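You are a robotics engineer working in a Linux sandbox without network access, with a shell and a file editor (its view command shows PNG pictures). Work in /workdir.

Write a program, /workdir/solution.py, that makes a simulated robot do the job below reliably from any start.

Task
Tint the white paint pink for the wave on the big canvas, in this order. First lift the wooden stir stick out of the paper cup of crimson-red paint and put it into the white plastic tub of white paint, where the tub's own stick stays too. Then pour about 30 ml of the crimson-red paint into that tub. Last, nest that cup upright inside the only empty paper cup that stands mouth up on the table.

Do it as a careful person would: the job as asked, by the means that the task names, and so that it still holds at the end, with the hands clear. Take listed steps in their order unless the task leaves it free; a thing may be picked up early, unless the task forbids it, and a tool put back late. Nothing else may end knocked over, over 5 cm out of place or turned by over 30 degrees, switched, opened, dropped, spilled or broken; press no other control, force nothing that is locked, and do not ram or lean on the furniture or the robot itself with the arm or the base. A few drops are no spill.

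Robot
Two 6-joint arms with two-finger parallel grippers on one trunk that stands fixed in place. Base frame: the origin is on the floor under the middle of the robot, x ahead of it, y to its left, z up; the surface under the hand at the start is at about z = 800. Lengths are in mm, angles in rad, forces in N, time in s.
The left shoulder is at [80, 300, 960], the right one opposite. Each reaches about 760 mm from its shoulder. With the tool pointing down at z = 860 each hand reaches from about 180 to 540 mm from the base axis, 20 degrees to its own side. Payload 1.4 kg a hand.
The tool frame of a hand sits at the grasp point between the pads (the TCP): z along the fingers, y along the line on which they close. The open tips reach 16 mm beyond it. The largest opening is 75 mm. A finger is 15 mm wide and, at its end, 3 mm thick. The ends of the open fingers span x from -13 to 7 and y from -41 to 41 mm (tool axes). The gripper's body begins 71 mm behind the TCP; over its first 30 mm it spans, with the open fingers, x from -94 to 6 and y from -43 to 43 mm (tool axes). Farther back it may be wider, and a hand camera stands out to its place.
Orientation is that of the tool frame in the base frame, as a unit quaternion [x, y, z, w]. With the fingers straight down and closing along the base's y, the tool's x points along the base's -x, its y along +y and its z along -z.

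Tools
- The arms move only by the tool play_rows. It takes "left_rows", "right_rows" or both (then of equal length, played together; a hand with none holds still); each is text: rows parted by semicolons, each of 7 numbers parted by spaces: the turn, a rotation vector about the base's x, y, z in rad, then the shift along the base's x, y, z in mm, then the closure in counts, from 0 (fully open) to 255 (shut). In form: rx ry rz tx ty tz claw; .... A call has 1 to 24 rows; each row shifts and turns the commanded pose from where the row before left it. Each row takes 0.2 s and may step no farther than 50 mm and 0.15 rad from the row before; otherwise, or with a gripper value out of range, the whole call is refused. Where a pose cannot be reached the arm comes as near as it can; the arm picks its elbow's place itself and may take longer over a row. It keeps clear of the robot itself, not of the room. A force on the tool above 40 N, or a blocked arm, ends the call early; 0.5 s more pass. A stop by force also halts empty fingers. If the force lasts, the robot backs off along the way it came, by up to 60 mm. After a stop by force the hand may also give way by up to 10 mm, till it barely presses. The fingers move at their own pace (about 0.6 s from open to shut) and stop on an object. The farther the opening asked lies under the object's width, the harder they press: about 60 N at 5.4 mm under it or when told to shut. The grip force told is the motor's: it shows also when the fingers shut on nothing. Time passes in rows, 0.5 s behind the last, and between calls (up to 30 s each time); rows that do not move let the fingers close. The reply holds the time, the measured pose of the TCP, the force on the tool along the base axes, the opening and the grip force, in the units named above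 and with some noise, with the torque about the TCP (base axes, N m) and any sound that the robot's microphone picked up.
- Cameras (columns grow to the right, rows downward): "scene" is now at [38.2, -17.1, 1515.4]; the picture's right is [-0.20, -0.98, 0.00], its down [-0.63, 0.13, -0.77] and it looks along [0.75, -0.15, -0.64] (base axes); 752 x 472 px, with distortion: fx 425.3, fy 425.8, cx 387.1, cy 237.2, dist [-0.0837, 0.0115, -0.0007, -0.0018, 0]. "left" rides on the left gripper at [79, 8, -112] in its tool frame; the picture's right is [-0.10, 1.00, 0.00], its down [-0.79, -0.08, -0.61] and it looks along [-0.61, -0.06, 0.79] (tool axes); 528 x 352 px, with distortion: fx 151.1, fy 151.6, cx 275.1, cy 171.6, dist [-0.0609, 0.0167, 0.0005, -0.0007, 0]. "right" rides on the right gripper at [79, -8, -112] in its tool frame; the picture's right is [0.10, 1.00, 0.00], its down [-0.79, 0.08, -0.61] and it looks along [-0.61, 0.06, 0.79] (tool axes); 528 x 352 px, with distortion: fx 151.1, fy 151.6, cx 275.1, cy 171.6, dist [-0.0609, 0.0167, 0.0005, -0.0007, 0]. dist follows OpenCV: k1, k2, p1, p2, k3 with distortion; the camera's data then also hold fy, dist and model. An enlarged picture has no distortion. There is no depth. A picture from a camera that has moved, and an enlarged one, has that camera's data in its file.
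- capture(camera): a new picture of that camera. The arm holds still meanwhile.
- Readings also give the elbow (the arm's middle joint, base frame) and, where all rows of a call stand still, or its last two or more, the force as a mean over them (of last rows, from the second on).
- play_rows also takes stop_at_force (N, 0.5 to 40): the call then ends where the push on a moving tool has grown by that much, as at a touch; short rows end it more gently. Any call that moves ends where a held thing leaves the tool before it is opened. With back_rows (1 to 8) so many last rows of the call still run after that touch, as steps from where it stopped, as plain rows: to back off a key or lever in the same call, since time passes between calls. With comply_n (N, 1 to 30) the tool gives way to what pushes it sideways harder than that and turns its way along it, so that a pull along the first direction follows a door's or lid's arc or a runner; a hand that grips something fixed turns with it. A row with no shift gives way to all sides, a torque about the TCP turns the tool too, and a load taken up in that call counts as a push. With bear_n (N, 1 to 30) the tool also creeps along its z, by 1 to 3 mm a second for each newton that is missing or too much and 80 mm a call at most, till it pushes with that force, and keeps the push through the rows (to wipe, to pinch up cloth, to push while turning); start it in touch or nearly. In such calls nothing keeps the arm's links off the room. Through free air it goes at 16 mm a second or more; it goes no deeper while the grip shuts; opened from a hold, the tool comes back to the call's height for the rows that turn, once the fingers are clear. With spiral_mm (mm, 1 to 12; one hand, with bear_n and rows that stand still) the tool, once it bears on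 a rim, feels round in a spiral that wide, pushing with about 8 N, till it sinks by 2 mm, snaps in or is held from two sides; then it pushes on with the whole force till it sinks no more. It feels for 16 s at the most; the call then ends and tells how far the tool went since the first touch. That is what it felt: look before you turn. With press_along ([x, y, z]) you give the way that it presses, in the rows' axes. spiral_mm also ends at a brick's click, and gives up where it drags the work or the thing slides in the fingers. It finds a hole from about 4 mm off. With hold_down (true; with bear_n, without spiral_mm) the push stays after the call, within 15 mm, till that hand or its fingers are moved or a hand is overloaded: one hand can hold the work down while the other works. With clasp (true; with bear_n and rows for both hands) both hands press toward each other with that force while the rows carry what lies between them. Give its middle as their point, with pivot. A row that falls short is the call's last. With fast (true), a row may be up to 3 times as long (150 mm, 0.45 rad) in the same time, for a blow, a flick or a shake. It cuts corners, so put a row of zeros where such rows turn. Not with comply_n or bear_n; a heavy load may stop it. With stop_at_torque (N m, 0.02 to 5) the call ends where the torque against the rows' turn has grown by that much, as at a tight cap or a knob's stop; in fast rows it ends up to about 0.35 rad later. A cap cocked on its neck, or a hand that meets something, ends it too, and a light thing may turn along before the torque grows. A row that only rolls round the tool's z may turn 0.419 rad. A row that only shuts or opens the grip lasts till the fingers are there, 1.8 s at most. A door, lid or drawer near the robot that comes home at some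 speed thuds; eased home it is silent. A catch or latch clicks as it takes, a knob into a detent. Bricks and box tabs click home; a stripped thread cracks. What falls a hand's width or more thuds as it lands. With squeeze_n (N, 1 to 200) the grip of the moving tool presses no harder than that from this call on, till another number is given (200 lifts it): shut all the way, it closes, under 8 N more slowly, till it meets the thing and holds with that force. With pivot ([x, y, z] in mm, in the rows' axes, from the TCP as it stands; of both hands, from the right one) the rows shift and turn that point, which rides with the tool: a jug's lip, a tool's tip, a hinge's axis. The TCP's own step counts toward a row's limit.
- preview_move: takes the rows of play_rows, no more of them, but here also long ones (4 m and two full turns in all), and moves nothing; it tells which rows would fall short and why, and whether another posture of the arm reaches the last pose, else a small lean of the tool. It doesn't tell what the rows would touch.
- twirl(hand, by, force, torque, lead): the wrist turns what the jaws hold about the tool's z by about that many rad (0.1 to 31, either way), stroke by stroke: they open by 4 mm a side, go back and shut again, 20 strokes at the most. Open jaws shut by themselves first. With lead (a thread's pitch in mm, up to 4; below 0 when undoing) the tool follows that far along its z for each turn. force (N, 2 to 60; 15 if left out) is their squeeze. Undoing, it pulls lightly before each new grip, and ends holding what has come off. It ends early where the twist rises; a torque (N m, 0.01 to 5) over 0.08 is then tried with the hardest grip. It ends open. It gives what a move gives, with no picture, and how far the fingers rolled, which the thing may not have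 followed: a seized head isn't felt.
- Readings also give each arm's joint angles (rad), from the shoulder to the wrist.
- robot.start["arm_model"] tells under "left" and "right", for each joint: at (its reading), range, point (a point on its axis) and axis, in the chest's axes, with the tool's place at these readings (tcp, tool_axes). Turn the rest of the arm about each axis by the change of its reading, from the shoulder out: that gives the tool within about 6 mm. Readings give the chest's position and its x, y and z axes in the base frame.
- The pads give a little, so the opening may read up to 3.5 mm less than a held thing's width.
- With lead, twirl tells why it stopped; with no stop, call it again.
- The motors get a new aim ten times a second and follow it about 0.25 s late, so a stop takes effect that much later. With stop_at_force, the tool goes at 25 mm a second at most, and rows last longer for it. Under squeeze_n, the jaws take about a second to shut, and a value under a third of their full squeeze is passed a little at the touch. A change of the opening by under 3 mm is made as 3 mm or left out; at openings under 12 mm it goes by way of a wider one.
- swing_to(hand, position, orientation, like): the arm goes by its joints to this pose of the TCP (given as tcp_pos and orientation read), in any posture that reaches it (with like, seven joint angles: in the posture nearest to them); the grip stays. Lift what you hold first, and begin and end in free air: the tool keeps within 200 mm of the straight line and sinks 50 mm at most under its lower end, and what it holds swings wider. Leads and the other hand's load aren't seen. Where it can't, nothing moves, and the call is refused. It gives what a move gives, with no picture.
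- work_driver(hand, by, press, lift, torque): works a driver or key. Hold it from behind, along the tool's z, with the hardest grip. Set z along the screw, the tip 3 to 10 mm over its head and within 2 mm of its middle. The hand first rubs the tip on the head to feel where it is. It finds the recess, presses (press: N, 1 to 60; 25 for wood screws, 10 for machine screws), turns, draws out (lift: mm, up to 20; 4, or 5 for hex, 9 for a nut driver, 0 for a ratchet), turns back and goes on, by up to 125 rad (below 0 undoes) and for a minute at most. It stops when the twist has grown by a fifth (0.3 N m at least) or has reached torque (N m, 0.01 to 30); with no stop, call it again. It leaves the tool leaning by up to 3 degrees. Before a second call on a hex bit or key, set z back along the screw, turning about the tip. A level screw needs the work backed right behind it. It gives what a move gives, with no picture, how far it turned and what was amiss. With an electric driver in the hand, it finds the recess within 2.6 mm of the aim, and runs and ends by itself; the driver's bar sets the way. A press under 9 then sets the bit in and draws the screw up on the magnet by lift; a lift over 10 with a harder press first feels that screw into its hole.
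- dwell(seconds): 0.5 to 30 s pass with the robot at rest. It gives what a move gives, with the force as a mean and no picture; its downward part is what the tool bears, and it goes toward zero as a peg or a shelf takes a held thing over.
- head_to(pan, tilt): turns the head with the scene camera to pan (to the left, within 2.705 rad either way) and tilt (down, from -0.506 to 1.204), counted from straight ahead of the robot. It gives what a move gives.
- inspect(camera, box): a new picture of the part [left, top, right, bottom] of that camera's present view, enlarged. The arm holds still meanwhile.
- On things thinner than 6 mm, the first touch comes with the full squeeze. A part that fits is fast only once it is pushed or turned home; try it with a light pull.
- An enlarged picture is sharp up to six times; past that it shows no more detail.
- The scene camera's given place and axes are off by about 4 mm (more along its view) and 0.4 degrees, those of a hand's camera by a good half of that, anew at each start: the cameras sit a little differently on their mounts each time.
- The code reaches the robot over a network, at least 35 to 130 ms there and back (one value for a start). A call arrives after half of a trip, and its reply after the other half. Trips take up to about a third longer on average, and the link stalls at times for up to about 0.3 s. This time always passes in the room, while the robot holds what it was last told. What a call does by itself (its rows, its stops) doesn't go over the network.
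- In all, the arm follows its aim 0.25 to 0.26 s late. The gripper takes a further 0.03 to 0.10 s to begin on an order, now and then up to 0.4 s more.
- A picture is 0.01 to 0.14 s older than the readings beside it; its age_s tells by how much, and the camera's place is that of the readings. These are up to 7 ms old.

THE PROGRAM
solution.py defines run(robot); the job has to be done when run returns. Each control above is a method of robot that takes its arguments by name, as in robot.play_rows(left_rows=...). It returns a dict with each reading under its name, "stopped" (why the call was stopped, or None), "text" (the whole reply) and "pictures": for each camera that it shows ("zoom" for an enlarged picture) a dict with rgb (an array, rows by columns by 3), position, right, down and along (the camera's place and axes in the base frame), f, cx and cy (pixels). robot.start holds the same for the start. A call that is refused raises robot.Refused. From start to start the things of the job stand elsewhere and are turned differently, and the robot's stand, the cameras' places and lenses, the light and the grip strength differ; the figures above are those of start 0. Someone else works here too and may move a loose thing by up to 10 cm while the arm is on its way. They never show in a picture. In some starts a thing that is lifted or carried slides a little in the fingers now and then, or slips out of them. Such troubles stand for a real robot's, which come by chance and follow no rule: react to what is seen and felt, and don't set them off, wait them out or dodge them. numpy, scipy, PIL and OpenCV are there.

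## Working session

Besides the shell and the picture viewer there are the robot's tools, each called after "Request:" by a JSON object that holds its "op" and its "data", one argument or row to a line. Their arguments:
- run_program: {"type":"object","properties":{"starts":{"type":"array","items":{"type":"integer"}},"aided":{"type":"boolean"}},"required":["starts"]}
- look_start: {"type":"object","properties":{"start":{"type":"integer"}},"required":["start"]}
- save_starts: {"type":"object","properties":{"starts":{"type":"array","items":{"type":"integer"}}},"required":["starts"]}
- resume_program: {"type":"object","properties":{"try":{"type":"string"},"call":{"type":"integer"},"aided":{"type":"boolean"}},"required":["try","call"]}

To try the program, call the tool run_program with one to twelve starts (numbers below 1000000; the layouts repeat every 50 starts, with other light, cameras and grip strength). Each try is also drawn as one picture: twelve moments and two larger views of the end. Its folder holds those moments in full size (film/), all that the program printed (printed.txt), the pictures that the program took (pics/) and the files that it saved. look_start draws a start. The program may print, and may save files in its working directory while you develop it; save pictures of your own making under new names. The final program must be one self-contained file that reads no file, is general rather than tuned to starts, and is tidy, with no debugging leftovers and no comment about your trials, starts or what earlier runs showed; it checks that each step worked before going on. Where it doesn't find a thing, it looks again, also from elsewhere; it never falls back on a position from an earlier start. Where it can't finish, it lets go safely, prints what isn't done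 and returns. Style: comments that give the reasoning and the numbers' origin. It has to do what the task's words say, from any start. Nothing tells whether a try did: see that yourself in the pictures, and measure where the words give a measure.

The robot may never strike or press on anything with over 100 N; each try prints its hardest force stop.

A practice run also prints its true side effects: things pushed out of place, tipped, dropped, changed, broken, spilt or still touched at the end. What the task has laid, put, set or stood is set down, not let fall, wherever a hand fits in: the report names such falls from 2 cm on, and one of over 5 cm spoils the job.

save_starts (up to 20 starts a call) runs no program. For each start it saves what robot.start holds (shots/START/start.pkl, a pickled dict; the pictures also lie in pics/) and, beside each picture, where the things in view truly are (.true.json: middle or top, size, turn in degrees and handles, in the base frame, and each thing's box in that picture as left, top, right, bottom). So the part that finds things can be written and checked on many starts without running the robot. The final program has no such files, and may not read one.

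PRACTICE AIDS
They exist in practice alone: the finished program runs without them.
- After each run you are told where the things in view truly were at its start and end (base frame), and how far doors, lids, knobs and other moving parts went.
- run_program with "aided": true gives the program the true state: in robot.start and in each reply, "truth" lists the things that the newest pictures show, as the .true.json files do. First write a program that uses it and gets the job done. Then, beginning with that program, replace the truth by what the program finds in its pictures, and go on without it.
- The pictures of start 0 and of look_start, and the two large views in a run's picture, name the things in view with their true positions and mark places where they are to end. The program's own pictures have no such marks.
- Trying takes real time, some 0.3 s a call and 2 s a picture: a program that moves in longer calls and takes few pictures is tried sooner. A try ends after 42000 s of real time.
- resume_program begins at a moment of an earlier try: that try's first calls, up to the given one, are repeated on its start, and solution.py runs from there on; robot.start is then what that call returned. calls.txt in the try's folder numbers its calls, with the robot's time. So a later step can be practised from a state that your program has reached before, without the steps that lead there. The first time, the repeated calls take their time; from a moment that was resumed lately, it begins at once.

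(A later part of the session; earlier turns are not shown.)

```bash
cd /workdir; cat dev/c_space.py dev/d_arm.py
```

```text
# ---------------------------------------------------------------- keeping clear

@lru_cache
def hand_balls(side, opening):
    """The hand as balls (x, y, z, radius) in its tool frame.

    The fingers are three-cornered plates: a straight edge on the camera's side, the other edge
    rising at 37 degrees, 3 mm thick at the tip and 23 mm at the root (side views of the hand).
    """
    balls = []
    for z in np.linspace(14, -68, 9):
        thick, top = 3 + 0.26 * (16 - z), (-3 - 0.75 * (16 - z) if z > -55 else -94)
        for x in np.linspace(5, top + 2, 2 + int((5 - top) / 25)):
            balls += [(x, way * (opening / 2 + y), z, 2) for way in (1, -1) for y in (1.5, thick - 1.5)]
    balls += [(x, y, z, 10) for x in (-4, -44, -84) for y in (-33, -11, 11, 33) for z in (-81, -91)]
    balls += [(-44, 0, z, 30) for z in (-105, -125, -145)] + [(-44, 0, z, 40) for z in (-170, -205, -240)]
    y = 8 if side == "left" else -8
    balls += [(x, y, -122, 7) for x in range(-10, 80, 10)] + [(87, y, -122, 17)]     # stalk and camera
    return np.array(balls, float)


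def to_rod(a, b, points):
    along = np.clip((points - a) @ (b - a) / np.dot(b - a, b - a), 0, 1)
    return np.linalg.norm(points - a - along[..., None] * (b - a), axis=-1) - STICK_W / 2


def to_block(aside, above):
    """Distance to an upright block from how far a point is beside it and over its top."""
    return np.where((aside > 0) & (above > 0), np.hypot(aside, above), np.maximum(aside, above))


def to_pot(points, base, r0, r1, height, hollow):
    h = points[..., 2] - base[2]
    aside = np.linalg.norm(points[..., :2] - base[:2], axis=-1) - (r0 + (r1 - r0) * np.clip(h / height, 0, 1))
    return to_block(np.abs(aside + 4) - 4 if hollow else aside, h - height)


def clearance(obstacles, poses, balls):
    """For each pose, the least gap in mm between the balls carried by it and the obstacles."""
    p, axes = np.array([q[0] for q in poses]), np.array([q[1] for q in poses])
    points = p[:, None] + balls[:, :3] @ axes.transpose(0, 2, 1)
    return (np.min([distance(points) for distance in obstacles], 0) - balls[:, 3]).min(1)


class Pot:
    """A cup or the tub where the head camera saw it, with the azimuths toward which its sticks lean."""

    def __init__(self, kind, base):
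        self.kind, self.base, self.leans, self.level = kind, base, [], None
        tub = kind == "tub"
        self.height, self.radii = (TUB_H, (47.0, 60.0)) if tub else (CUP_H, (26.0, 37.0))
        self.rest, self.fit = (STICK_IN_TUB, fit_tub) if tub else (STICK_IN_CUP, fit_cup)

    def ball(self):
        """Middle and radius of what a picture of it has to show."""
        return self.base + 0.7 * self.height * UP, self.height

    def share_shown(self, view):
        """How much of its outline that view would show."""
        eye = view["position"]
        outline = tub_outline if self.kind == "tub" else standing_cup_outline(eye, self.base, UP)
        return shows(view, np.concatenate([curve[0] for curve in outline(eye, self.base, UP)])).mean()

    def wall(self, points):
        return to_pot(points, self.base, *self.radii, self.height, self.kind == "tub")

    def sticks(self):
        return [partial(to_rod, *stick_ends(self.base, lean, self.rest)) for lean in self.leans]


class Room:
    """The table as the head camera sees it now. Its frame is the one in which all is planned."""

    def __init__(self, robot, canvas=None):
        self.robot = robot
        self.view = dict(robot.capture(camera="scene")["pictures"]["scene"])
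        self.canvas = canvas or find_canvas(self.view)
        self.pots = []
        for foot in cup_guesses(self.view):
            if to_rectangle(foot, *self.canvas, CANVAS_SIZE) > 0:       # the others bear the canvas
                self.examine(Pot("other", foot))
        tub = Pot("tub", tub_guess(self.view))
        self.examine(tub)
        self.clutter = clutter_map(self.view, tub.base)

    def zoom(self, pot):
        """An enlarged picture of a pot, where its foot is in it, and the share seen of its outline."""
        view = enlarge(self.robot, "scene", self.view, *pot.ball())
        base, _, seen = pot.fit(view, pot.base, lean=1e-4)
        return view, base, seen

    def confirm(self, pot):
        """Raises a Trouble if the pot shows elsewhere now. A hand may hide it, so not to see it is none."""
        view, base, seen = self.zoom(pot)
        if seen > 0.7 and np.linalg.norm(on_table(view, base) - pot.base) > 8:
            raise Trouble("the %s pot was moved" % pot.kind)

    def examine(self, pot):
        """Adds a pot. One that is half hidden or stands mouth down stays just a thing to keep off."""
        view, base, seen = self.zoom(pot)
        clear = seen > 0.65 and abs(base[2] - TABLE) < 25
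        if clear:
            pot.base, pot.leans = on_table(view, base), stick_leans(view, base, pot.rest)
        if clear and pot.kind == "tub":
            pot.level, pot.wood = tub_level(view, base), wood_area(view, base)
        elif clear and (inner := inner_cup(view, base)) is not None:
            pot.kind, pot.leans = "nested " + content(view, inner), []
            pot.height += NESTED
        elif clear:
            pot.kind, pot.leans = content(view, base), pot.leans[:1]
            pot.level = cup_level(view, base)
        if (clear or pot.kind != "tub") and all(np.linalg.norm(pot.base - other.base) > 45 for other in self.pots):
            self.pots.append(pot)

    def find(self, kind):
        return next((pot for pot in self.pots if pot.kind == kind), None)

    def standing(self, but=None):
        """Distance functions of the canvas, the pots and their sticks."""
        things = [lambda p: to_block(to_rectangle(p, *self.canvas, CANVAS_SIZE), p[..., 2] - CANVAS_TOP)]
        return things + [d for pot in self.pots if pot is not but for d in [pot.wall, *pot.sticks()]]

    def from_clutter(self, points):
        cells = np.round((points - MAP[0, 0])[..., :2] / MAP_STEP).astype(int).clip(0, np.array(MAP.shape[:2]) - 1)
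        return self.clutter[cells[..., 0], cells[..., 1]]

    def everything(self, but=None):
        """The same, with the table and what lies on it."""
        return self.standing(but) + [lambda p: p[..., 2] - TABLE,
                                     lambda p: to_block(self.from_clutter(p) - 8, p[..., 2] - CLUTTER_TOP)]


# ---------------------------------------------------------------- moving

SQUEEZE = 7.5       # N; at half of that a tilted cup swings round in the fingers


class Arm:
    """One arm, moved in poses of the room.

    The motors' readings are some mm and degrees off the truth. `offset` and `twist` hold that
    error as the hand's camera last measured it, and every pose is converted through them.
    """

    def __init__(self, robot, side):
        self.robot, self.side = robot, side
        self.kinematics = Kinematics(robot.start, side)
        self.offset, self.twist = np.zeros(3), np.eye(3)
        self.lead, self.ways = (np.zeros(3), np.zeros(3)), np.zeros(6)
        self.claw, self.opening = 0, 75
        self.take(robot.start)
        self.command = self.aim = self.read
        self.camera = robot.start["pictures"][side]
        self.camera_from = self.read
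        self.mount = np.zeros(3)
        self.load = None

    def take(self, reply):
        self.reply = reply
        self.read = (np.array(reply[self.side + "_tcp_pos"], float),
                     Rotation.from_quat(reply[self.side + "_orientation"]).as_matrix())
        self.width = reply[self.side + "_gripper_width"]

    @property
    def pose(self):
        return self.read[0] + self.offset, self.twist @ self.read[1]

    @property
    def most_lead(self):
        """A miss that outlasts such a lead is no sag, but something in the way."""
        return 20 if self.load else 7

    def as_read(self, pose):
        return pose[0] - self.offset, self.twist.T @ pose[1]

    def slack(self, poses):
        return self.kinematics.slack([self.as_read(p) for p in poses])

    def azimuths(self, point, step=5):
        """The ways in which the fingers may point at a place: the wrist swings 60 degrees each way."""
        return bearing(point - self.kinematics.swivel) + rad(np.arange(-60, 61, step))

    def swing(self, azimuth, point):
        return azimuth - bearing(point - self.kinematics.swivel)

    def raised(self, pose, z):
        """The pose lifted to height z, and drawn toward the shoulder as far as the reach asks."""
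        back = heading(bearing(self.kinematics.swivel - pose[0]))
        poses = [shifted(pose, max(z - pose[0][2], 0) * UP + by * back) for by in range(0, 120, 3)]
        slack = self.slack(poses)
        return poses[np.argmax(slack >= min(13, slack.max()))]

    def overhead(self, pose):
        """The pose raised till the hand and what it holds pass over everything on the table."""
        balls = np.vstack([hand_balls(self.side, 75)] + ([self.load.balls] if self.load else []))
        return self.raised(pose, OVERHEAD - (balls[:, :3] @ pose[1][2] - balls[:, 3]).min())

    def costs(self, ways, obstacles, balls):
        """For ways of equally many poses: how near each comes to the reach's end and to obstacles.

        The cost is 1 for a gap of 8 mm or with no reach to spare, and endless for a gap under
        2 mm or out of reach.
        """
        costs = np.full(len(ways), np.inf)
        slack = self.slack([pose for way in ways for pose in way]).reshape(len(ways), -1).min(1) if ways else costs
        near = np.flatnonzero(slack >= 0)
        if len(near):
            gap = clearance(obstacles, [pose for i in near for pose in ways[i]], balls).reshape(len(near), -1).min(1)
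            costs[near] = np.where(gap > 2, np.exp(-slack[near] / 8) + np.exp((8 - gap.clip(0)) / 7), np.inf)
        return costs

    def against_friction(self, pose, before, after):
        """The command for a pose: each joint is led by its dead band, the way it has to go.

        The bands are 90 % of what back-and-forth moves show (rad); the shoulder's grows with the
        arm's reach. Led by more, a joint would overshoot.
        """
        self.ways = np.where(np.abs(after - before) > 0.001, np.sign(after - before), self.ways)
        reach = np.linalg.norm((pose[0] - self.kinematics.swivel)[:2])
        bands = np.array([3.3, 0.02 * reach, 8.5, 7.0, 5.0, 4.7]) * 1e-3
        plain, led = self.kinematics.place(after), self.kinematics.place(after + self.ways * bands)
        return (pose[0] + led[0] - plain[0] + self.lead[0], turn(self.lead[1]) @ led[1] @ plain[1].T @ pose[1])

    def play(self, commands, **options):
        """Sends poses as rows; a step that is too long for one row (50 mm, 0.15 rad) is split.

        The arm's reach ends 5 mm short of straight. Told to go farther it may jerk and drop, so
        each pose is drawn in till 6.5 mm are left.
        """
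        rows, last = [], self.command
        for (p, axes), stretch in zip(commands, self.kinematics.solve(commands)[1]):
            p = p + 1.05 * max(6.5 - stretch, 0) * heading(bearing(self.kinematics.swivel - p))
            step = np.r_[turn_vector(axes @ last[1].T), p - last[0]]
            parts = 1 + int(max(np.linalg.norm(step[:3]) / 0.148, np.linalg.norm(step[3:]) / 49.5))
            rows += [" ".join("%.5f" % v for v in step / parts) + " %d" % self.claw] * parts
            last = p, axes
        for first in range(0, len(rows), 24):
            self.take(self.robot.play_rows(**{self.side + "_rows": "; ".join(rows[first:first + 24])}, **options))
            if self.reply["stopped"]:
                self.command = self.aim = self.read
                raise Trouble(str(self.reply["stopped"]))
        # At the end of a joint's range, as after a stop, the robot goes on from where the hand is.
        short = any("out of reach" in key for key in self.reply) or np.linalg.norm(turn_vector(last[1] @ self.read[1].T)) > 0.15
        self.command, self.aim = self.read if short else last, last

    def go(self, *poses, pace=35.0):
        """Through the poses, easing in and out; pace is the longest row in mm (300 mm to 1 rad).

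        Near full stretch the hand strays up or down from its readings, by up to 70 mm, when one
        over the root of the stretch left changes by more than 0.025 a row; there the rows are short.
        """
        knots = [self.read] + [self.as_read(p) for p in poses]
        if self.kinematics.slack(knots[1:]).min() < -15:
            raise Trouble("the %s arm does not reach so far" % self.side)
        path, lengths = knots[:1], []
        for a, b in zip(knots, knots[1:]):
            length = max(np.linalg.norm(b[0] - a[0]), 300 * np.linalg.norm(turn_vector(b[1] @ a[1].T)), 1e-6)
            parts = int(length / 4) + 1
            path += between(a, b, np.arange(1, parts + 1) / parts)
            lengths += [length / parts / pace] * parts
        lengths = np.maximum(lengths, np.abs(np.diff(self.kinematics.solve(path)[1].clip(4) ** -0.5)) / 0.014)
        ends = np.r_[0, np.cumsum(lengths)]
        calls = int(np.ceil(ends[-1] / 17))
        count = int(np.ceil(ends[-1] / calls * 1.33)) + 1
        speeds = np.minimum(1, 4 * np.minimum(np.arange(count) + 0.5, count - 0.5 - np.arange(count)) / count)
        for call in range(calls):
            way = [self.read]
            for s in (call + np.cumsum(speeds) / speeds.sum()) * ends[-1] / calls:
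                i = min(np.searchsorted(ends, s, "right") - 1, len(lengths) - 1)
                way += between(path[i], path[i + 1], [(s - ends[i]) / lengths[i]])
            q = self.kinematics.solve(way)[0]
            self.play([self.against_friction(*step) for step in zip(way[1:], q, q[1:])])

    def make_up(self, goal, height=1.0):
        """Makes up for a miss, mostly the sag under the load, by a lasting lead; gives the miss in mm.

        A miss in height counts by the share `height`. Near full stretch the hand comes to rest up
        to 10 mm high or low by chance, and to chase that would only make it hop.
        """
        goal, most = self.as_read(goal), self.most_lead
        miss, twist = (goal[0] - self.read[0]) * [1, 1, height], turn_vector(goal[1] @ self.read[1].T)
        self.lead = (self.lead[0] + 0.8 * miss).clip(-most, most), (self.lead[1] + 0.8 * twist).clip(-0.05, 0.05)
        return np.linalg.norm(miss)

    def reach(self, *poses, within=3.0, tries=3, height=1.0, pace=12.0):
        """Goes through the poses, and to the last one again till it is there within so many mm (125 to 1 rad)."""
        for _ in range(tries):
            self.go(*poses, pace=pace)
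            poses = poses[-1:]
            off = (poses[0][0] - self.pose[0]) * [1, 1, height], 125 * turn_vector(poses[0][1] @ self.pose[1].T)
            if np.linalg.norm(off, axis=1).max() < within:
                return
            miss = self.make_up(poses[0], height)
        if miss > (7 if tries > 1 and np.abs(self.lead[0]).max() == self.most_lead else 30):
            raise Trouble("the %s arm fell short" % self.side)

    def rest(self, seconds=1.2):
        """After a move the hand sinks through the gears' play for about a second, unseen by the motors."""
        self.take(self.robot.dwell(seconds=seconds))

    def open(self, opening):
        self.load, self.lead = None, (np.zeros(3), np.zeros(3))
        self.claw, self.opening = int(round(255 * (1 - opening / 75))), opening
        self.play([self.aim])

    def travel(self, goal):
        """Up, then across to over the goal, as moves of their own so that no corner is cut."""
        pace, above, goal = 22.0 if self.load else 40.0, self.overhead(self.pose), self.overhead(goal)
        if np.linalg.norm(above[0] - self.pose[0]) > 4:
            self.go(above, pace=pace)
        self.go(goal, pace=pace)
        # Nothing is in the way up here: a wide miss means that a stop has shifted the robot's own aim.
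        if self.make_up(goal) > self.most_lead + 5:
            self.command, self.lead = self.read, (np.zeros(3), np.zeros(3))

    def shut(self):
        """A gentle grip closes slowly, so this waits till the fingers stand."""
        self.claw = 255
        for _ in range(6):
            before = self.width
            self.play([self.aim], squeeze_n=SQUEEZE)
            if abs(self.width - before) < 0.4:
                break

    def grasp(self, kind, foot, axis):
        self.shut()
        load = Load(kind, self.pose, foot, axis)
        if not load.narrowest < self.width < 71:
            raise Trouble("the fingers missed the " + kind)
        self.load = load

    def placed(self, view, pose, read):
        """A view that this hand's camera gave at the reading `read`, for the hand at a true pose."""
        view, moved = dict(view), pose[1] @ read[1].T
        view["position"] = pose[0] + moved @ (view["position"] - read[0]) + pose[1] @ self.mount
        for key in ("right", "down", "along"):
            view[key] = moved @ view[key]
        return view

    def view_from(self, pose, screens=()):
        """How the camera would see from a pose."""
        return dict(self.placed(self.camera, pose, self.camera_from), screens=screens)

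    def look(self, point, radius, screens=()):
        """An enlarged picture of the ball round a point of the room."""
        picture = enlarge(self.robot, self.side, self.view_from(self.pose), point, radius)
        return dict(self.placed(picture, self.pose, self.read), screens=screens)

    def viewpoint(self, pose, pot, screens):
        """Overhead, the pose drawn back till the camera, which looks upward past the fingers, shows the pot well."""
        pose = self.overhead(pose)
        ways = heading(bearing(np.array([pose[1][:, 2], pot.base - self.kinematics.swivel])))
        poses = [shifted(pose, -back * way) for back in range(0, 150, 10) for way in ways]
        worth = [pot.share_shown(self.view_from(p, screens)) - np.linalg.norm(p[0] - pose[0]) / 1000 for p in poses]
        return poses[np.argmax(worth + np.minimum(self.slack(poses) - 5, 0) / 10)]

    def calibrate(self):
        """The camera sits up to 4 mm off its given place; its view of the open fingers tells how."""
        shift, seen = finger_shift(self.look(self.pose[0] - 10 * self.pose[1][:, 2], 48), self.pose)
        if seen > 0.7:
            self.mount = self.mount - shift

    def correct(self, seen, seen_axis, base):
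        """Takes the readings' error from an upright thing that was seen elsewhere than it stands."""
        self.offset = self.offset + misplaced(self.pose[0], seen, seen_axis, base)
        self.twist = turn_onto(seen_axis, UP) @ self.twist


class Load:
    """A stick or cup as it sits in a hand: its foot and its upward axis in the tool frame."""

    def __init__(self, kind, hand, foot, axis):
        self.kind, self.foot, self.axis = kind, hand[1].T @ (foot - hand[0]), hand[1].T @ axis
        self.standing = turn_onto(self.axis, UP)
        self.narrowest = 5 if kind == "stick" else 45       # fingers that are closer hold nothing
        self.by_rim = -self.foot @ self.axis > CUP_H - 3    # a cup that has slid so far falls when tilted
        if kind == "stick":
            points, size = self.foot + np.linspace(3, 120, 14)[:, None] * self.axis, 5.0
        else:
            heights = np.array([[1.0], [25.0], [50.0], [77.0]])
            points, size = ring(self.foot, self.axis, cup_radius(heights), heights, rad(np.arange(0, 360, 24)),
                                np.array([0, 1e3, 0])).reshape(-1, 3), 1.0
        self.balls = np.c_[points, np.full(len(points), size)]

    def place(self, hand):
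        return hand[0] + hand[1] @ self.foot, hand[1] @ self.axis

    def hand(self, foot, azimuth, tilt=np.eye(3)):
        """The hand's pose that has it upright with the fingers toward azimuth, then tilted about its foot."""
        axes = tilt @ turn(UP * (azimuth - bearing(self.standing[:, 2]))) @ self.standing
        return foot - axes @ self.foot, axes
```

```bash
cd /workdir; cat dev/e_plan.py
```

```text
# ---------------------------------------------------------------- planning

GRIP_HEIGHT = CUP_H - 15.0      # so high that the cup is nearly home when the tips meet the other rim
STICK_GRIP = 22.0               # from the stick's top: the fingers then stay above the tub's rim
STICK_OPENING = 40.0
REGRASP = 6.0                   # what it is worth to spare the cup a second grasp


def cheapest(costs, plans):
    return (costs.min(), plans[costs.argmin()]) if np.isfinite(costs).any() else (np.inf, None)


def lead_in(goal):
    """Poses on the way to a grasp: well above it for a first look, then along the fingers."""
    fingers = goal[1][:, 2]
    return [shifted(goal, -back * fingers + up * UP) for back, up in ((65, 95), (48, 38), (40, 0), (18, 0), (0, 0))]


def plan_stick_grasp(arm, room, cup):
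    """A grasp of the stick's edges near its top. A stick met askew turns flat as the fingers shut."""
    foot, top = stick_ends(cup.base, cup.leans[0], cup.rest)
    along, edge = unit(top - foot), heading(cup.leans[0] + np.pi / 2)
    goals, extra = [], []
    for askew in rad(np.arange(-180, 180, 15)):
        closing = turn(askew * along) @ edge
        for angle in rad(np.arange(20, 101, 5)):
            fingers = turn(-angle * closing) @ -along
            if abs(np.sin(askew)) < 0.75 and fingers @ heading(bearing(top - arm.kinematics.swivel)) > 0.3:
                goals.append((top - STICK_GRIP * along, np.column_stack([np.cross(closing, fingers), closing, fingers])))
                extra.append(6 * np.sin(askew) ** 2 + ((angle - rad(32)) / rad(20)) ** 2)
    things = room.everything(cup) + [cup.wall]
    return cheapest(arm.costs([lead_in(g) for g in goals], things, hand_balls(arm.side, STICK_OPENING)) + extra, goals)


def plan_stick_set(arm, room, pot):
    """The hand's pose that stands the stick on the pot's bottom, leaning a little toward the hand."""
    goals, extra = [], []
    for azimuth in arm.azimuths(pot.base):
        for slant in rad([12, 20, 26, 32, 38]):
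            for ahead, aside in ((a, b) for a in (-4, 6, 16, 26) for b in (-22, -11, 0, 11, 22)):
                foot = pot.base + ahead * heading(azimuth) + aside * heading(azimuth + np.pi / 2) + 5 * UP
                goals.append(arm.load.hand(foot, azimuth, tilting(azimuth + np.pi, slant)))
                extra.append((aside / 40) ** 2 + (ahead / 60) ** 2 + 2 * abs(rad(20) - slant) + arm.swing(azimuth, pot.base) ** 2)
    ways = [[shifted(g, up * UP) for up in (0, 20, 40, 60, 85, pot.height + 12)] for g in goals]
    balls = np.vstack([arm.load.balls, hand_balls(arm.side, 30)])
    return cheapest(arm.costs(ways, room.standing(), balls) + extra, goals)


def cup_grasp(base, azimuth, pitch, short):
    """A hand that dips by under 21 degrees grips higher, or its camera would meet the table."""
    height = GRIP_HEIGHT + 145 * max(rad(21) - pitch, 0)
    return base + height * UP - short * heading(azimuth), tool_axes(azimuth, pitch)


def grasp_styles(arms, room):
    """For each arm, pitches and depths of a grasp of the cup, rated also by how it could nest it then.

    The flatter the hand and the nearer the cup to its tips, the farther it reaches; but the tips
    have to pass the cup's middle. Also gives the cost of nesting above which a second grasp is
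    the better way.
    """
    styles = [(pitch, short) for pitch in rad([19, 21, 24, 28, 33]) for short in (3, 8)]
    loads = [Load("cup", cup_grasp(0 * UP, 0, *style), 0 * UP, UP) for style in styles]
    onward = np.array([[plan_nest(arm, room, load)[0] for load in loads] for arm in arms])
    most = min(onward.min(), 30) + REGRASP
    return {arm: [(pitch, short, min(cost, most) + ((pitch - rad(26)) / rad(25)) ** 2 + short / 12)
                  for (pitch, short), cost in zip(styles, costs)] for arm, costs in zip(arms, onward)}, most


def plan_cup_grasp(arm, room, base, styles):
    options = [(cup_grasp(base, azimuth, pitch, short), extra)
               for pitch, short, extra in styles for azimuth in arm.azimuths(base, 3)]
    goals, extra = zip(*options)
    ways = [lead_in(g) + [shifted(g, 20 * UP)] for g in goals]
    return cheapest(arm.costs(ways, room.everything(room.find("red")), hand_balls(arm.side, 75)) + extra, goals)


def nest_pose(load, base, azimuth, slant, height):
    """The hand's pose that has the cup's foot so high in or over the empty cup.

    A slant, foot first, flattens the hand for a longer reach; the part that is inside stays central.
    """
    ahead = max(CUP_H - height, 0) / 2 * np.tan(slant)
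    return load.hand(base + height * UP + ahead * heading(azimuth), azimuth, tilting(azimuth + np.pi, slant))


def nest_way(arm, load, base, azimuth):
    """Two poses over the empty cup, one just inside it and one in its seat; and the last slant.

    Each has the least slant that leaves the arm 11 mm of stretch, as it gets unsteady with less.
    If the reach allows, the hand dips by so many degrees that its camera shows the empty cup and,
    in the end, stays off the table.
    """
    way, slants = [], rad(np.arange(-14, 21))
    for stage, back, dip in ((CUP_H + 32, 25, 16), (CUP_H + 12, 0, 14), (CUP_H - 16, 0, 10), (None, 0, 7)):
        poses = []
        for slant in slants:
            place, axes = nest_pose(load, -CUP_H * UP, azimuth, slant, CUP_H)
            on_rim = CUP_H + 3.5 - (place + axes @ [6, 0, 16])[2]
            wedged = (CUP_H * np.tan(abs(slant)) + 1.3) / (2 * CUP_FLARE + np.tan(abs(slant)))
            height = stage or max(on_rim, wedged, NESTED - 2)
            poses.append(nest_pose(load, base - back * heading(azimuth), azimuth, slant, height))
        too_flat = (rad(dip) + np.arcsin([axes[2, 2] for _, axes in poses])).clip(0)
        slack = arm.slack(poses)
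        best = np.argmin(np.abs(slants) + 2 * too_flat + 0.02 * (11 - slack).clip(0) + 0.04 * (5 - slack).clip(0))
        way.append(poses[best])
    return way, slants[best]


def plan_nest(arm, room, load):
    empty = room.find("empty")
    if not empty:
        return np.inf, None
    azimuths = arm.azimuths(empty.base)[6:-6:2]
    ways, slants = zip(*(nest_way(arm, load, empty.base, azimuth) for azimuth in azimuths))
    costs = arm.costs(ways, room.everything(empty), hand_balls(arm.side, 75))
    return cheapest(costs + (np.array(slants) / rad(5)) ** 2, azimuths)


def plan_set_down(arm, arms, room, near):
    """A bare spot for the held cup, chosen so that one of the arms can take it on from there."""
    steps = np.arange(-160, 161, 20.0)
    spots = near * [1, 1, 0] + np.stack(np.meshgrid(steps, steps, [TABLE]), -1).reshape(-1, 3)
    gaps = np.min([room.from_clutter(spots) + 12] + [d(spots + 60 * UP) for d in room.standing()], 0)
    (styles, most), options = grasp_styles(arms, room), []
    # If the cup has swung so that the camera would meet the table, it is set on its foot's far edge.
    slant = np.clip(rad(19) + np.arcsin(arm.load.standing[2, 2]), 0, rad(20))
    for spot in spots[gaps > 52]:
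        goals = [arm.load.hand(spot + CUP_R0 * np.sin(slant) * UP, azimuth, tilting(azimuth, slant))
                 for azimuth in arm.azimuths(spot)]
        ways = [lead_in(g) + [shifted(g, up * UP) for up in (30, 60)] for g in goals]
        cost, goal = cheapest(arm.costs(ways, room.everything(), hand_balls(arm.side, 75)), goals)
        if cost < 4:
            onward = min(plan_cup_grasp(other, room, spot, styles[other])[0] for other in arms)
            options.append((cost + min(onward, most + REGRASP) + np.linalg.norm((spot - near)[:2]) / 300, goal))
    return min(options, key=lambda option: option[0], default=(np.inf, None))


def pour_pose(load, tub, azimuth, toward, margin, tilt):
    """The hand's pose for a tilt, with the cup's lowest point `margin` mm over the tub's rim.

    The lip is a little past the tub's middle, as the last slow drops creep back along the wall.
    """
    turning = tilting(toward, tilt)
    lip, heel = (turning @ (cup_radius(h) * heading(toward) + h * UP) for h in (CUP_H, 0.0))
    place = tub.base + 18 * heading(toward) + (TUB_H + margin + max(lip[2] - heel[2], 0)) * UP
    return load.hand(place - lip, azimuth, turning)


def plan_pour(arm, room, last_tilt):
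    """The hand rolls sideways. It dips only a little with that, or the cup would swing in the fingers."""
    tub = room.find("tub")
    plans, extra = [], []
    for azimuth in arm.azimuths(tub.base, 10):
        for aside in rad([-88, -80, -72, 72, 80, 88]):
            for margin in (18, 26, 36, 48):
                plans.append((azimuth, azimuth + aside, margin))
                extra.append(((abs(aside) - rad(80)) / rad(20)) ** 2 + margin / 30 + arm.swing(azimuth, tub.base) ** 2)
    ways = [[pour_pose(arm.load, tub, *plan, tilt) for tilt in np.linspace(0.4, 1, 5) * last_tilt] for plan in plans]
    balls = np.vstack([arm.load.balls, hand_balls(arm.side, arm.width)])
    return cheapest(arm.costs(ways, room.standing(), balls) + extra, plans)


# ---------------------------------------------------------------- paint

def cup_holds(tilt, lip=CUP_H):
    """The ml in a cup tilted so, under the level that meets its lower side at the height `lip`."""
    heights = np.linspace(CUP_FLOOR, lip, 200)
    r = cup_radius(heights) - 0.4
    dry = np.clip((cup_radius(lip) - 0.4 - (lip - heights) / np.tan(max(tilt, 1e-6))) / r, -1, 1)
    return np.mean(r * r * (np.arccos(dry) - dry * np.sqrt(1 - dry * dry))) * (lip - CUP_FLOOR) / 1000


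def tilt_leaving(ml):
    """The tilt at which that much paint just stays in the cup."""
    tilts = rad(np.arange(88, 0, -1.0))
    return np.interp(ml, [cup_holds(tilt) for tilt in tilts], tilts)


def tub_gain(before, after):
    return np.pi * (tub_radius((before + after) / 2) - 1) ** 2 * (after - before) / 1000
```

```bash
cd /workdir; cat dev/f_job.py
```

```text
# ---------------------------------------------------------------- the job

WANTED_ML = 30.0
POUR_HEAD = rad(6.7)    # the paint is thick: the cup has to lean so much farther than for water
RUNNING_HIGH = 1.08     # a gain read while the paint runs, over the same gain read at rest


class Job:
    """The three steps. Each can be begun anew after a Trouble, whatever the hands hold by then."""

    def __init__(self, robot):
        self.robot = robot
        self.arms = [Arm(robot, "left"), Arm(robot, "right")]
        self.room, self.head, self.fresh = None, None, False
        self.tub_wood = self.white = self.paint = self.origin = None
        self.poured, self.tipped = 0.0, False

    @property
    def holder(self):
        return next((arm for arm in self.arms if arm.load), None)

    def park(self, arm):
        """Out to the arm's own side, where it hides nothing from the head camera."""
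        way = 1 if arm.side == "left" else -1
        place, azimuth = np.array([320.0, 430 * way, TABLE + 240]), rad(10 * way)
        if np.linalg.norm(arm.read[0] - place) > 60:
            axes = arm.load.hand(place, azimuth)[1] if arm.load else tool_axes(azimuth, rad(45))
            arm.travel((place, axes))

    def survey(self, *kinds):
        """Finds those things, with the head turned other ways if one of them does not show."""
        if self.holder and self.holder.load.kind == "cup":
            kinds = [kind for kind in kinds if kind != "red"]
        for head in (self.head or (0.0, 0.8), (0.3, 0.7), (-0.3, 0.95), (0.0, 0.6)):
            if self.fresh and all(self.room.find(kind) for kind in kinds):
                return
            for arm in self.arms:
                self.park(arm)
            if head != self.head:
                self.robot.head_to(pan=head[0], tilt=head[1])
                self.head = head
            self.room, self.fresh = Room(self.robot, self.room and self.room.canvas), True
        for kind in kinds:
            if not self.room.find(kind):
                raise Trouble("the %s pot was not found" % kind)

    def sight(self, arm, pot, within=15, needed=True):
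        """Sets the arm's readings right by its own camera's view of a pot, so many mm off at most."""
        middle, radius = pot.ball()
        arm.rest()
        view = arm.look(middle, 0.85 * radius + within, self.room.standing(pot))
        base, axis, seen = pot.fit(view, pot.base, search=within, lean=within / 600)
        # The errors of the readings and of the head camera add up to 35 mm; more is a pot that was moved.
        offset = arm.offset + misplaced(arm.pose[0], base, axis, pot.base)
        if seen > 0.55 and axis @ UP > 0.98 and np.linalg.norm(offset) < 55:
            arm.correct(base, axis, pot.base)
        elif needed:
            raise Trouble("the %s pot is not where it was" % pot.kind)

    def arrive(self, arm, pose, pot):
        """Goes to a first view of a pot. If someone has moved it, its neighbours are not where planned."""
        arm.travel(arm.viewpoint(pose, pot, self.room.standing(pot)))
        self.room.confirm(pot)
        self.sight(arm, pot, 45)

    def choose(self, plan):
        """The arm that does best by plan(arm), and its plan."""
        (cost, choice), arm = min(((plan(arm), arm) for arm in self.arms), key=lambda option: option[0][0])
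        if cost == np.inf:
            raise Trouble("no arm has a clear way")
        return arm, choice

    def check_load(self, arm):
        """Measures anew how the thing sits in the fingers; it may have slid, or be gone."""
        foot, axis = arm.load.place(arm.pose)
        closing, kind = arm.pose[1][:, 1], arm.load.kind
        if kind == "cup":
            foot, axis, seen = fit_held_cup(arm.look(foot + 40 * axis, 62), foot, axis, closing, arm.width)
        else:
            view, top = arm.look(foot + 70 * axis, 100), foot + STICK_L * axis
            swings = [turn(rad(angle) * closing) @ axis for angle in (0, -10, 10, -20, 20, -30, 30)]
            foot, top, seen = max((fit_stick(view, top - STICK_L * up, top, closing, STICK_L, 8.0, 0.1)
                                   for up in swings), key=lambda fit: fit[2])
            axis = unit(top - foot)
        if seen < 0.4:
            raise Trouble("the %s does not show in the fingers" % kind)
        arm.load = Load(kind, arm.pose, foot, axis)

    def let_go(self, arm, opening):
        """Opens the fingers and draws them back from whatever stands between them."""
        self.fresh = False
        arm.open(opening)
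        if arm.pose[0][2] < OVERHEAD:
            arm.go(shifted(arm.pose, -45 * arm.pose[1][:, 2] + 15 * UP), pace=12)

    def back_off(self):
        """After a Trouble: empty hands draw back, and a cup that is still held comes upright."""
        self.fresh = False
        for arm in self.arms:
            if arm.load:
                arm.shut()
            if not arm.load or arm.width < arm.load.narrowest:
                self.let_go(arm, arm.opening)
            elif arm.load.kind == "cup":
                foot, axis = arm.load.place(arm.pose)
                if axis @ UP < np.cos(rad(25)):
                    arm.go(arm.raised(turned(arm.pose, turn_onto(axis, UP), foot), 0), pace=15)

    def attempt(self, step, tries=5):
        """Runs a step till it works; tells whether it did."""
        for again in range(tries):
            try:
                if again:
                    self.back_off()
                step()
                return True
            except (Trouble, self.robot.Refused) as trouble:
                print("Setback:", trouble)
        return False

    def prepare(self):
        for arm in self.arms:
            self.park(arm)
            arm.calibrate()

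    def put_down(self):
        """Frees the hands when the job can't be finished."""
        self.back_off()
        self.survey()
        arm = self.holder
        if arm and arm.load.kind == "cup":
            self.check_load(arm)
            self.set_cup_down(arm)
        elif arm:
            self.survey("red")
            self.stand_stick(arm, self.room.find("red"))
        for arm in self.arms:
            self.park(arm)

    # ------------------------------------------------------------ the stick

    def take_stick(self):
        cup = self.room.find("red")
        arm, goal = self.choose(lambda arm: plan_stick_grasp(arm, self.room, cup))
        arm.open(STICK_OPENING)
        self.arrive(arm, lead_in(goal)[0], cup)
        goal = plan_stick_grasp(arm, self.room, cup)[1] or goal
        foot, top = stick_ends(cup.base, cup.leans[0], cup.rest)
        for stages in (slice(0, 2), slice(2, 4), slice(4, 5)):
            arm.reach(*lead_in(goal)[stages], pace=20)
            self.sight(arm, cup)
            foot, top, seen = fit_stick(arm.look(top - 25 * unit(top - foot), 48), foot, top,
                                        heading(cup.leans[0] + np.pi / 2), 55, 3.0, 0.03)
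            if seen < 0.5:
                raise Trouble("the stick does not show")
            goal = top - STICK_GRIP * unit(top - foot), goal[1]
        arm.reach(goal, within=2.5, pace=10)
        arm.grasp("stick", foot, unit(top - foot))
        # Half way between straight up and along itself, the foot comes out through the cup's middle.
        arm.go(shifted(arm.pose, 100 * unit(UP + unit(top - foot))), pace=12)

    def stand_stick(self, arm, pot):
        self.check_load(arm)
        goal = plan_stick_set(arm, self.room, pot)[1]
        if not goal:
            raise Trouble("no clear way into the %s pot" % pot.kind)
        self.arrive(arm, goal, pot)
        self.check_load(arm)
        goal = plan_stick_set(arm, self.room, pot)[1] or goal
        arm.travel(shifted(goal, (pot.height + 12) * UP))
        arm.reach(shifted(goal, (pot.height + 12) * UP), pace=20)
        arm.reach(shifted(goal, (pot.height - 35) * UP))
        self.sight(arm, pot)
        arm.reach(goal, tries=1, pace=10)
        self.let_go(arm, 30)

    def move_stick(self):
        self.survey("red", "tub")
        self.tub_wood = self.tub_wood or self.room.find("tub").wood
        if not self.holder and self.room.find("red").leans:
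            self.take_stick()
        if self.holder:
            self.stand_stick(self.holder, self.room.find("tub"))
        self.survey("red", "tub")
        if self.room.find("red").leans or self.room.find("tub").wood < 1.25 * self.tub_wood:
            raise Trouble("the stick is not in the tub")

    # ------------------------------------------------------------ the cup

    def take_cup(self):
        cup = self.room.find("red")
        styles = grasp_styles(self.arms, self.room)[0]
        arm, goal = self.choose(lambda arm: plan_cup_grasp(arm, self.room, cup.base, styles[arm]))
        arm.open(75)
        self.arrive(arm, lead_in(goal)[0], cup)
        goal = plan_cup_grasp(arm, self.room, cup.base, grasp_styles(self.arms, self.room)[0][arm])[1]
        if not goal:
            raise Trouble("the cup is out of this arm's reach")
        arm.go(lead_in(goal)[0])
        for pose in lead_in(goal)[1:]:
            arm.reach(pose, within=2.5)
            self.sight(arm, cup)
        arm.grasp("cup", cup.base, UP)
        self.room.pots.remove(cup)
        self.origin = cup.base
        arm.go(shifted(goal, 20 * UP), *lead_in(goal)[1::-1], pace=10)

    def set_cup_down(self, arm):
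        goal = plan_set_down(arm, self.arms, self.room, self.origin)[1]
        if not goal:
            raise Trouble("no bare spot for the cup")
        arm.travel(goal)
        arm.reach(shifted(goal, 25 * UP), within=2.5, pace=20)
        # The joints are soft: told to go 4 mm too deep, the hand only rests the cup on the table.
        arm.go(shifted(goal, -4 * UP), pace=5)
        self.let_go(arm, 75)

    def fetch_cup(self, to_pour):
        """Ends with the cup in a hand. It is set down and taken anew if the hold is bad for what is to come."""
        for again in range(6):
            if not self.holder:
                self.survey("red", "tub", "empty")
                self.take_cup()
            arm = self.holder
            self.check_load(arm)
            nests = again > 1 or plan_nest(arm, self.room, arm.load)[0] < grasp_styles(self.arms, self.room)[1]
            if nests and not (to_pour and arm.load.by_rim):
                return arm
            self.set_cup_down(arm)
        raise Trouble("the cup keeps sliding")

    def tip(self, arm):
        """Tilts the cup over the tub, lets what is still wanted run out and rights the cup.

        Nothing is poured if the cup has slid too far; the answer tells whether it was.
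        """
        tub, dry = self.room.find("tub"), tilt_leaving(self.paint - self.poured) - rad(5)
        steepest = tilt_leaving(self.paint - WANTED_ML) + POUR_HEAD + rad(6)
        plan = plan_pour(arm, self.room, steepest)[1]
        if not plan:
            raise Trouble("no clear way to pour")

        def pose(tilt):
            return pour_pose(arm.load, tub, *plan, tilt)

        def poses(begin, end):
            return [pose(tilt) for tilt in np.linspace(begin, end, 9)[1:]]

        arm.travel(pose(0.0))
        self.room.confirm(tub)
        self.check_load(arm)
        if arm.load.by_rim:
            return False
        plan = plan_pour(arm, self.room, steepest)[1] or plan
        # Only the rolled hand's camera shows the tub below it; till then the cup stays higher.
        arm.reach(*(arm.raised(p, p[0][2] + 18) for p in poses(0, dry)), tries=1, pace=20)
        self.sight(arm, tub, 35)
        arm.reach(pose(dry), pace=10)
        self.sight(arm, tub)
        self.check_load(arm)
        if arm.slack(poses(dry, steepest)).min() < -3:
            raise Trouble("the cup has swung too far to pour so")
        firm = not arm.load.by_rim
        if firm:
            self.tipped = True
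            arm.go(*poses(self.meter(arm, tub, pose, dry + rad(7), steepest), dry), pace=25)
            arm.rest(1.5)
        arm.go(*(arm.raised(p, 0) for p in poses(dry, 0)), pace=20)
        return firm

    def meter(self, arm, tub, pose, tilt, steepest):
        """Watches the tub's level rise, about once a second, and gives the tilt at which it is enough.

        The gain that is seen and the one reckoned from the tilt are each good to 2 ml or so, and
        their mean counts. The cup is tilted on only while the paint runs too slowly, and the less
        is missing, the slower it should run.
        """
        left, wanted = self.paint - self.poured, WANTED_ML - self.poured
        base, levels, gains = tub.base, [], [0.0, 0.0]
        arm.go(pose(tilt), pace=14)
        for _ in range(45):
            view = arm.look(tub.base + 85 * UP, 78)
            foot, axis, seen = fit_round(view, tub_outline, base, UP, 30.0, 0.02, (4, 3, 2, 1.5, 1.5))
            base = foot + TUB_H * (axis - UP)
            if seen < 0.4 or np.linalg.norm(base - tub.base) > 15:
                raise Trouble("the tub is not under the cup")
            level = crease(view, foot, axis, levels[-1] if levels else tub.level)
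            reckoned = left - cup_holds(tilt - POUR_HEAD)
            if level and (levels or len(gains) < 4):
                levels.append(level)                # no paint runs yet at the first three looks
                gains.append(tub_gain(np.median(levels[:3]), level) / RUNNING_HIGH)
            else:
                gains.append(max(reckoned, gains[-1]))
            missing, rate = wanted - (gains[-1] + reckoned) / 2, (gains[-1] - gains[-3]) / 2
            if missing < rate / 2:                  # that much runs on while the cup comes back
                break
            if rate < 0.5 + missing / 7 and tilt < steepest:
                tilt += rad(1.2)
                arm.go(pose(tilt))
            else:
                arm.rest(0.5)
        return tilt

    def measure(self, arm):
        """The tub's gain, seen with the hand over the empty cup, where it goes next, or else parked."""
        tub, azimuth = self.room.find("tub"), plan_nest(arm, self.room, arm.load)[1]
        if azimuth is not None:
            empty = self.room.find("empty")
            arm.travel(arm.viewpoint(nest_way(arm, arm.load, empty.base, azimuth)[0][0], empty, self.room.standing(empty)))
        view, base, seen = self.room.zoom(tub)
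        if seen > 0.75:
            tub.level = tub_level(view, base)
        else:
            self.fresh = False
            self.survey("tub", "empty")

    def pour(self):
        """Pours, has the head camera measure the tub's gain anew, and tops it up if need be."""
        self.survey("red", "tub", "empty")
        if not self.tipped:
            self.paint, self.white = cup_holds(0, self.room.find("red").level), self.room.find("tub").level
        for _ in range(7):
            self.poured = max(tub_gain(self.white, self.room.find("tub").level), 0) * self.tipped
            if self.poured > WANTED_ML - 4:
                return
            arm = self.fetch_cup(to_pour=True)
            if self.tip(arm):
                self.measure(arm)
        raise Trouble("too little paint came out")

    def lower_into(self, arm, empty):
        def aim():
            azimuth = plan_nest(arm, self.room, arm.load)[1]
            if azimuth is None:
                raise Trouble("the empty cup is out of this hold's reach")
            return lambda: nest_way(arm, arm.load, empty.base, azimuth)[0]

        self.arrive(arm, aim()()[0], empty)
        self.check_load(arm)
        way = aim()
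        for stage in range(3):
            arm.reach(way()[stage], height=0.35, pace=10)
            self.sight(arm, empty, 15 if stage else 25, needed=stage > 0)
        arm.reach(way()[-1], tries=2, height=0.6, pace=6)
        arm.rest()
        self.let_go(arm, 75)

    def nest(self):
        self.survey()
        if not self.room.find("nested red"):
            self.survey("red", "empty")
            arm = self.fetch_cup(to_pour=False)
            self.lower_into(arm, self.room.find("empty"))
            self.survey("nested red")


def run(robot):
    job = Job(robot)
    steps = [(job.move_stick, "the stick is not in the tub"), (job.pour, "the paint is not poured"),
             (job.nest, "the cup is not nested")]
    job.attempt(job.prepare)
    while steps and job.attempt(steps[0][0]):
        steps.pop(0)
    if steps:
        job.attempt(job.put_down, 3)
        print("Not done:", "; ".join(what for _, what in steps))
    else:
        print("Done: about %.0f ml poured." % job.poured)
```

```bash
cd /workdir; cat dev/z_dbg.py; sed -n 140,182p dev/b_vision.py; cat tmp/util.py; cat tmp/v.py; ls runs | tail -30; grep -h "leans" runs/048*/log.txt | head -20
```

```text
# ======== development only
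import json as _json, traceback as _tb
np.set_printoptions(suppress=True, precision=1, linewidth=200)
_log = open('log.txt', 'w'); _short = []; _T = {}; _n = [0]
def L(*a): print('%3d' % _n[0], *a, file=_log, flush=True)
def P(*a): L(*a); _short.append(' '.join(str(x) for x in a))
_D = lambda a: np.round(np.degrees(a), 1)
def _ap(g): return '%s az%.0f p%.0f' % (g[0], _D(bearing(g[1][:, 2])), _D(np.arcsin(-g[1][2, 2])))
class _Spy:
    def __init__(s, r): s._r = r; s.start = r.start; s.Refused = r.Refused
    def __getattr__(s, k):
        f = getattr(s._r, k)
        def g(**kw):
            r = f(**kw); _n[0] += 1
            for t in r.get('truth') or []:
                if isinstance(t, dict) and 'centre' in t and 'upturned' not in t['name']:
                    o = _T.get(t['name'])
                    if t['name'] == 'magenta paint cup':
                        _T['cup'] = t
                        if k == 'dwell' and kw['seconds'] > 3: _T['tilt'] = t['tilt']
                    if o and np.linalg.norm(np.subtract(o['centre'], t['centre'])) > 2.5: L('   TRUTH', t['name'], t['centre'], t.get('yaw'), t.get('tilt'), t.get('foot_top_z'))
                    if not o or np.linalg.norm(np.subtract(o['centre'], t['centre'])) > 2.5: _T[t['name']] = t
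            if r.get('stopped'): P('STOPPED', r['stopped'])
            x = [q for q in r if q not in s.start and 'joints allow' not in q and q != 'truth' and 'mean' not in q and 'times' not in q and q != 'taken']
            if x: L('   NOTE', {k: str(r[k])[:150] for k in x})
            return r
        return g
def _wrap(cls, name, after):
    f = getattr(cls, name)
    def g(s, *a, **k):
        r = f(s, *a, **k); after(r, s, *a, **k); return r
    setattr(cls, name, g)
_wrap(Arm, 'reach', lambda r, s, *p, **k: L('reach', s.side[0], _ap(p[-1]), 'miss', s.pose[0] - p[-1][0], 'tw', _D(turn_vector(s.pose[1] @ p[-1][1].T)), 'lead', s.lead[0], 'slack %.0f' % s.slack([s.pose])[0]))
_wrap(Arm, 'correct', lambda r, s, seen, ax, base: L('  sight', seen - base, 'ax', _D(ax[:2]), 'off', s.offset, 'twist', _D(turn_vector(s.twist)), 'tcp-base', s.pose[0] - base))
_wrap(Arm, 'calibrate', lambda r, s: L('mount', s.mount))
_wrap(Arm, 'shut', lambda r, s: (L if s.load else P)('shut', s.side[0], s.width, _ap(s.pose)))
_wrap(Job, 'check_load', lambda r, s, a: L('  load', a.load.kind, a.load.foot, _D(np.arcsin(a.load.axis[1:])), 'w', a.width))
_wrap(Job, 'survey', lambda r, s, *k: L('survey', [(p.kind, p.base[:2].round().tolist(), _D(p.leans).tolist(), p.level and round(float(p.level), 1), int(getattr(p, 'wood', 0))) for p in s.room.pots]))
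_G = []
_tg = tub_gain
def tub_gain(a, b):
    g = _tg(a, b); _G.append(int(round(g))); return g
_m = Job.meter
def _meter(s, *a):
    _G.clear(); r = _m(s, *a); P('meter: paint %.0f poured %.0f tilt %.1f (nom %.1f) true %s' % (s.paint, s.poured, _D(r), _D(a[-1]) - 6, _T.get('cup', {}).get('tilt')), *_G); return r
Job.meter = _meter
_wrap(Job, 'pour', lambda r, s: P('poured %.1f' % s.poured))
_J = open('joints.txt', 'w'); _pl = Arm.play
def _play(s, cmds, **o):
    before = s.kinematics.solve([s.read])[0][0]; cb = s.kinematics.solve([s.command])[0][0]
    _pl(s, cmds, **o)
    q, st = s.kinematics.solve([cmds[-1], s.read])
    print(_json.dumps(dict(n=_n[0], side=s.side, load=s.load and s.load.kind, rows=len(cmds), before=before.tolist(), cb=cb.tolist(), cmd=q[0].tolist(), read=q[1].tolist(), stretch=st.tolist(), ways=s.ways.tolist(), lead=np.r_[s.lead].tolist(), cp=cmds[-1][0].tolist(), rp=s.read[0].tolist(), goal=_T.get('goal'), j=s.reply[s.side + '_joint angles'], short=s.command is s.read)), file=_J, flush=True)
Arm.play = _play
_af = Arm.against_friction
def _against(s, pose, b, a): _T['goal'] = [pose[0].tolist(), a.tolist()]; return _af(s, pose, b, a)
Arm.against_friction = _against
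_rel = Arm.open
def _release(s, o):
    if s.load: f, a = s.load.place(s.pose); P('release', s.load.kind, f, 'tilt', _D(np.arccos(a[2])))
    if s.load and _T.get('cup') and s.load.kind == 'cup': P('  true', _T['cup']['centre'], _T['cup']['tilt'], _T['cup']['foot_top_z'])
    _rel(s, o)
Arm.open = _release
for _name in ('fit_round', 'fit_stick'):
    def _mk(f, name):
        def g(*a, **k):
            r = f(*a, **k)
            if r[2] < 0.8 and 'screens' in a[0]: L('   weak', name, round(r[2], 2))
            return r
        return g
    globals()[_name] = _mk(globals()[_name], _name)
_ti = Trouble.__init__
def _tinit(s, *a): P('TROUBLE', _n[0], *a); _ti(s, *a)
Trouble.__init__ = _tinit
_Job = Job.__init__
def _jinit(s, r): _Job(s, r); _T['job'] = s
Job.__init__ = _jinit
_run = run
def run(robot):
    try: _run(_Spy(robot))
    except Exception: L(_tb.format_exc()); P(_tb.format_exc()[-300:])
    print('\n'.join(_short))

def best_place(view, score, base, search):
    """The foot within `search` mm of base for which score(feet) is highest, the nearer the better."""
    look = unit(base + 40 * UP - view["position"])
    side = unit(np.cross(look, UP))
    steps = np.linspace(-search, search, 25)
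    grid = np.stack(np.meshgrid(steps, steps, steps[::6] * 0.7), -1).reshape(-1, 3)
    feet = base + grid @ np.array([side, np.cross(look, side), look])
    scores = score(feet) - 0.1 * ((grid / search) ** 2).mean(1)
    return feet[scores.argmax()], scores.max()


def cup_outline(eye, base, axis):
    low, high = CUP_BAND
    side = side_angle(base, axis, CUP_R0, CUP_FLARE, eye)
    arc, heights = np.linspace(-0.9, 0.9, 36) * side, np.linspace(low + 2, high - 2, 20)
    curves = [(ring(base, axis, cup_radius(h), h, arc, eye), way * axis, "teal", "fall", 0.07)
              for h, way in ((high, 1), (low, -1))]
    for angle in (side, -side):
        points = ring(base, axis, cup_radius(heights), heights, angle, eye)
        curves.append((points, unit(points - base - heights[:, None] * axis), "teal", "fall", 0.07))
    return curves


def cup_rim(eye, base, axis):
    points = ring(base, axis, *CUP_BEAD, np.linspace(0, 2 * np.pi, 60, endpoint=False), eye)
    return points, unit(points - base - CUP_BEAD[1] * axis), "light", 1.7, 0.03


def band_score(view, feet, axis=UP):
    """For each place of a cup's foot: how well a teal band between two white ones shows there."""
    middle, eye = feet.mean(0), view["position"]
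    side = side_angle(middle, axis, CUP_R0, CUP_FLARE, eye)
    angles = np.linspace(-0.8, 0.8, 7) * side

    def teal(radius, heights, angles):
        offsets = ring(middle, axis, radius, heights, angles, eye).reshape(-1, 3) - middle
        values = sample(channel(view, "teal"), project(view, feet[:, None] + offsets))
        return np.clip((np.nan_to_num(values, nan=0.17) - 0.1) / 0.14, 0, 1).mean(1)

    inner, outer = np.array([[20.0], [38.0], [56.0]]), np.array([[5.0], [11.0], [65.0], [70.0]])
    beside = teal(cup_radius(inner) + 5, inner, np.array([side, -side]))
    return teal(cup_radius(inner), inner, angles) - teal(cup_radius(outer), outer, angles) - 0.4 * beside
import json,cv2,numpy as np,sys,glob,pickle
sys.path.insert(0,'/workdir/tmp'); sys.path.insert(0,'/workdir/dev')
from mont import mont
def load(f):
    f=f[:-4] if f.endswith('.png') else f
    c=json.load(open(f+'.json'))
    c={k:(np.array(v) if isinstance(v,list) else v) for k,v in c.items()}
    c['rgb']=cv2.imread(f+'.png')[:,:,::-1].copy(); return c
def bgr(c,g=1.0): return (255*(c['rgb'][:,:,::-1]/255.)**g).astype('uint8').copy()
def dots(im,uv,col=(0,255,0),s=1,r=1):
    for u,v in np.reshape(uv,(-1,2)):
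        if np.isfinite(u) and abs(u)<1e4 and abs(v)<1e4: cv2.circle(im,(int(round(((u+.5)*s-.5)*16)),int(round(((v+.5)*s-.5)*16))),int(r*16),col,-1,cv2.LINE_AA,4)
from util import *
import os
if os.path.exists('tmp/m.png'): os.remove('tmp/m.png')
def rd(a):
    r,s=(a.split(':')+['*'])[:2]; return glob.glob('runs/%03d_start%s'%(int(r),s))[0]
run=rd(sys.argv[1]); cols=int(sys.argv[2]); sc=float(sys.argv[3]); ims=[]; names=[]
args=sys.argv[4:]
if args and args[0][0]=='c':   # pictures taken by calls a-b
    a,b=map(int,args[0][1:].split('-')); calls=[l.split() for l in open(run+'/calls.txt')]
    pc=[int(c[0]) for c in calls if c[-1] in('inspect','capture')]; fs=[f for f in sorted(glob.glob(run+'/pics/*.png')) if '/000_' not in f]
    items=[(f,'c%d'%c) for c,f in zip(pc,fs) if a<=c<=b]
else:
    items=[]
    for n in args:
        if '/' in n: r,n=n.split('/'); run=rd(r)
        items.append((glob.glob(f'{run}/pics/{int(n):03d}_*.png')[0],n))
for f,n in items:
    im=cv2.imread(f)
    if im.shape[1]==528: im=im[::-1,::-1].copy()
    im=(255*(im/255.)**0.8).astype('uint8')
    ims.append(cv2.resize(im,(int(528*sc),int(528*sc*im.shape[0]/im.shape[1])),interpolation=cv2.INTER_AREA if sc<=1 else cv2.INTER_CUBIC)); names.append(n+' '+f.split('/')[-1][:3])
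mont(ims,'tmp/m.png',cols,1,names)
039_start55
039_start56
039_start57
039_start58
039_start59
039_start61
040_start53
041_start53
043_start53
044_start53
045_start52
045_start53
045_start54
045_start62
045_start63
045_start64
045_start66
045_start67
045_start68
045_start70
046_start53
047_start53
048_start137
048_start52
048_start53
048_start67
048_start68
048_start69
048_start83
048_start88
```

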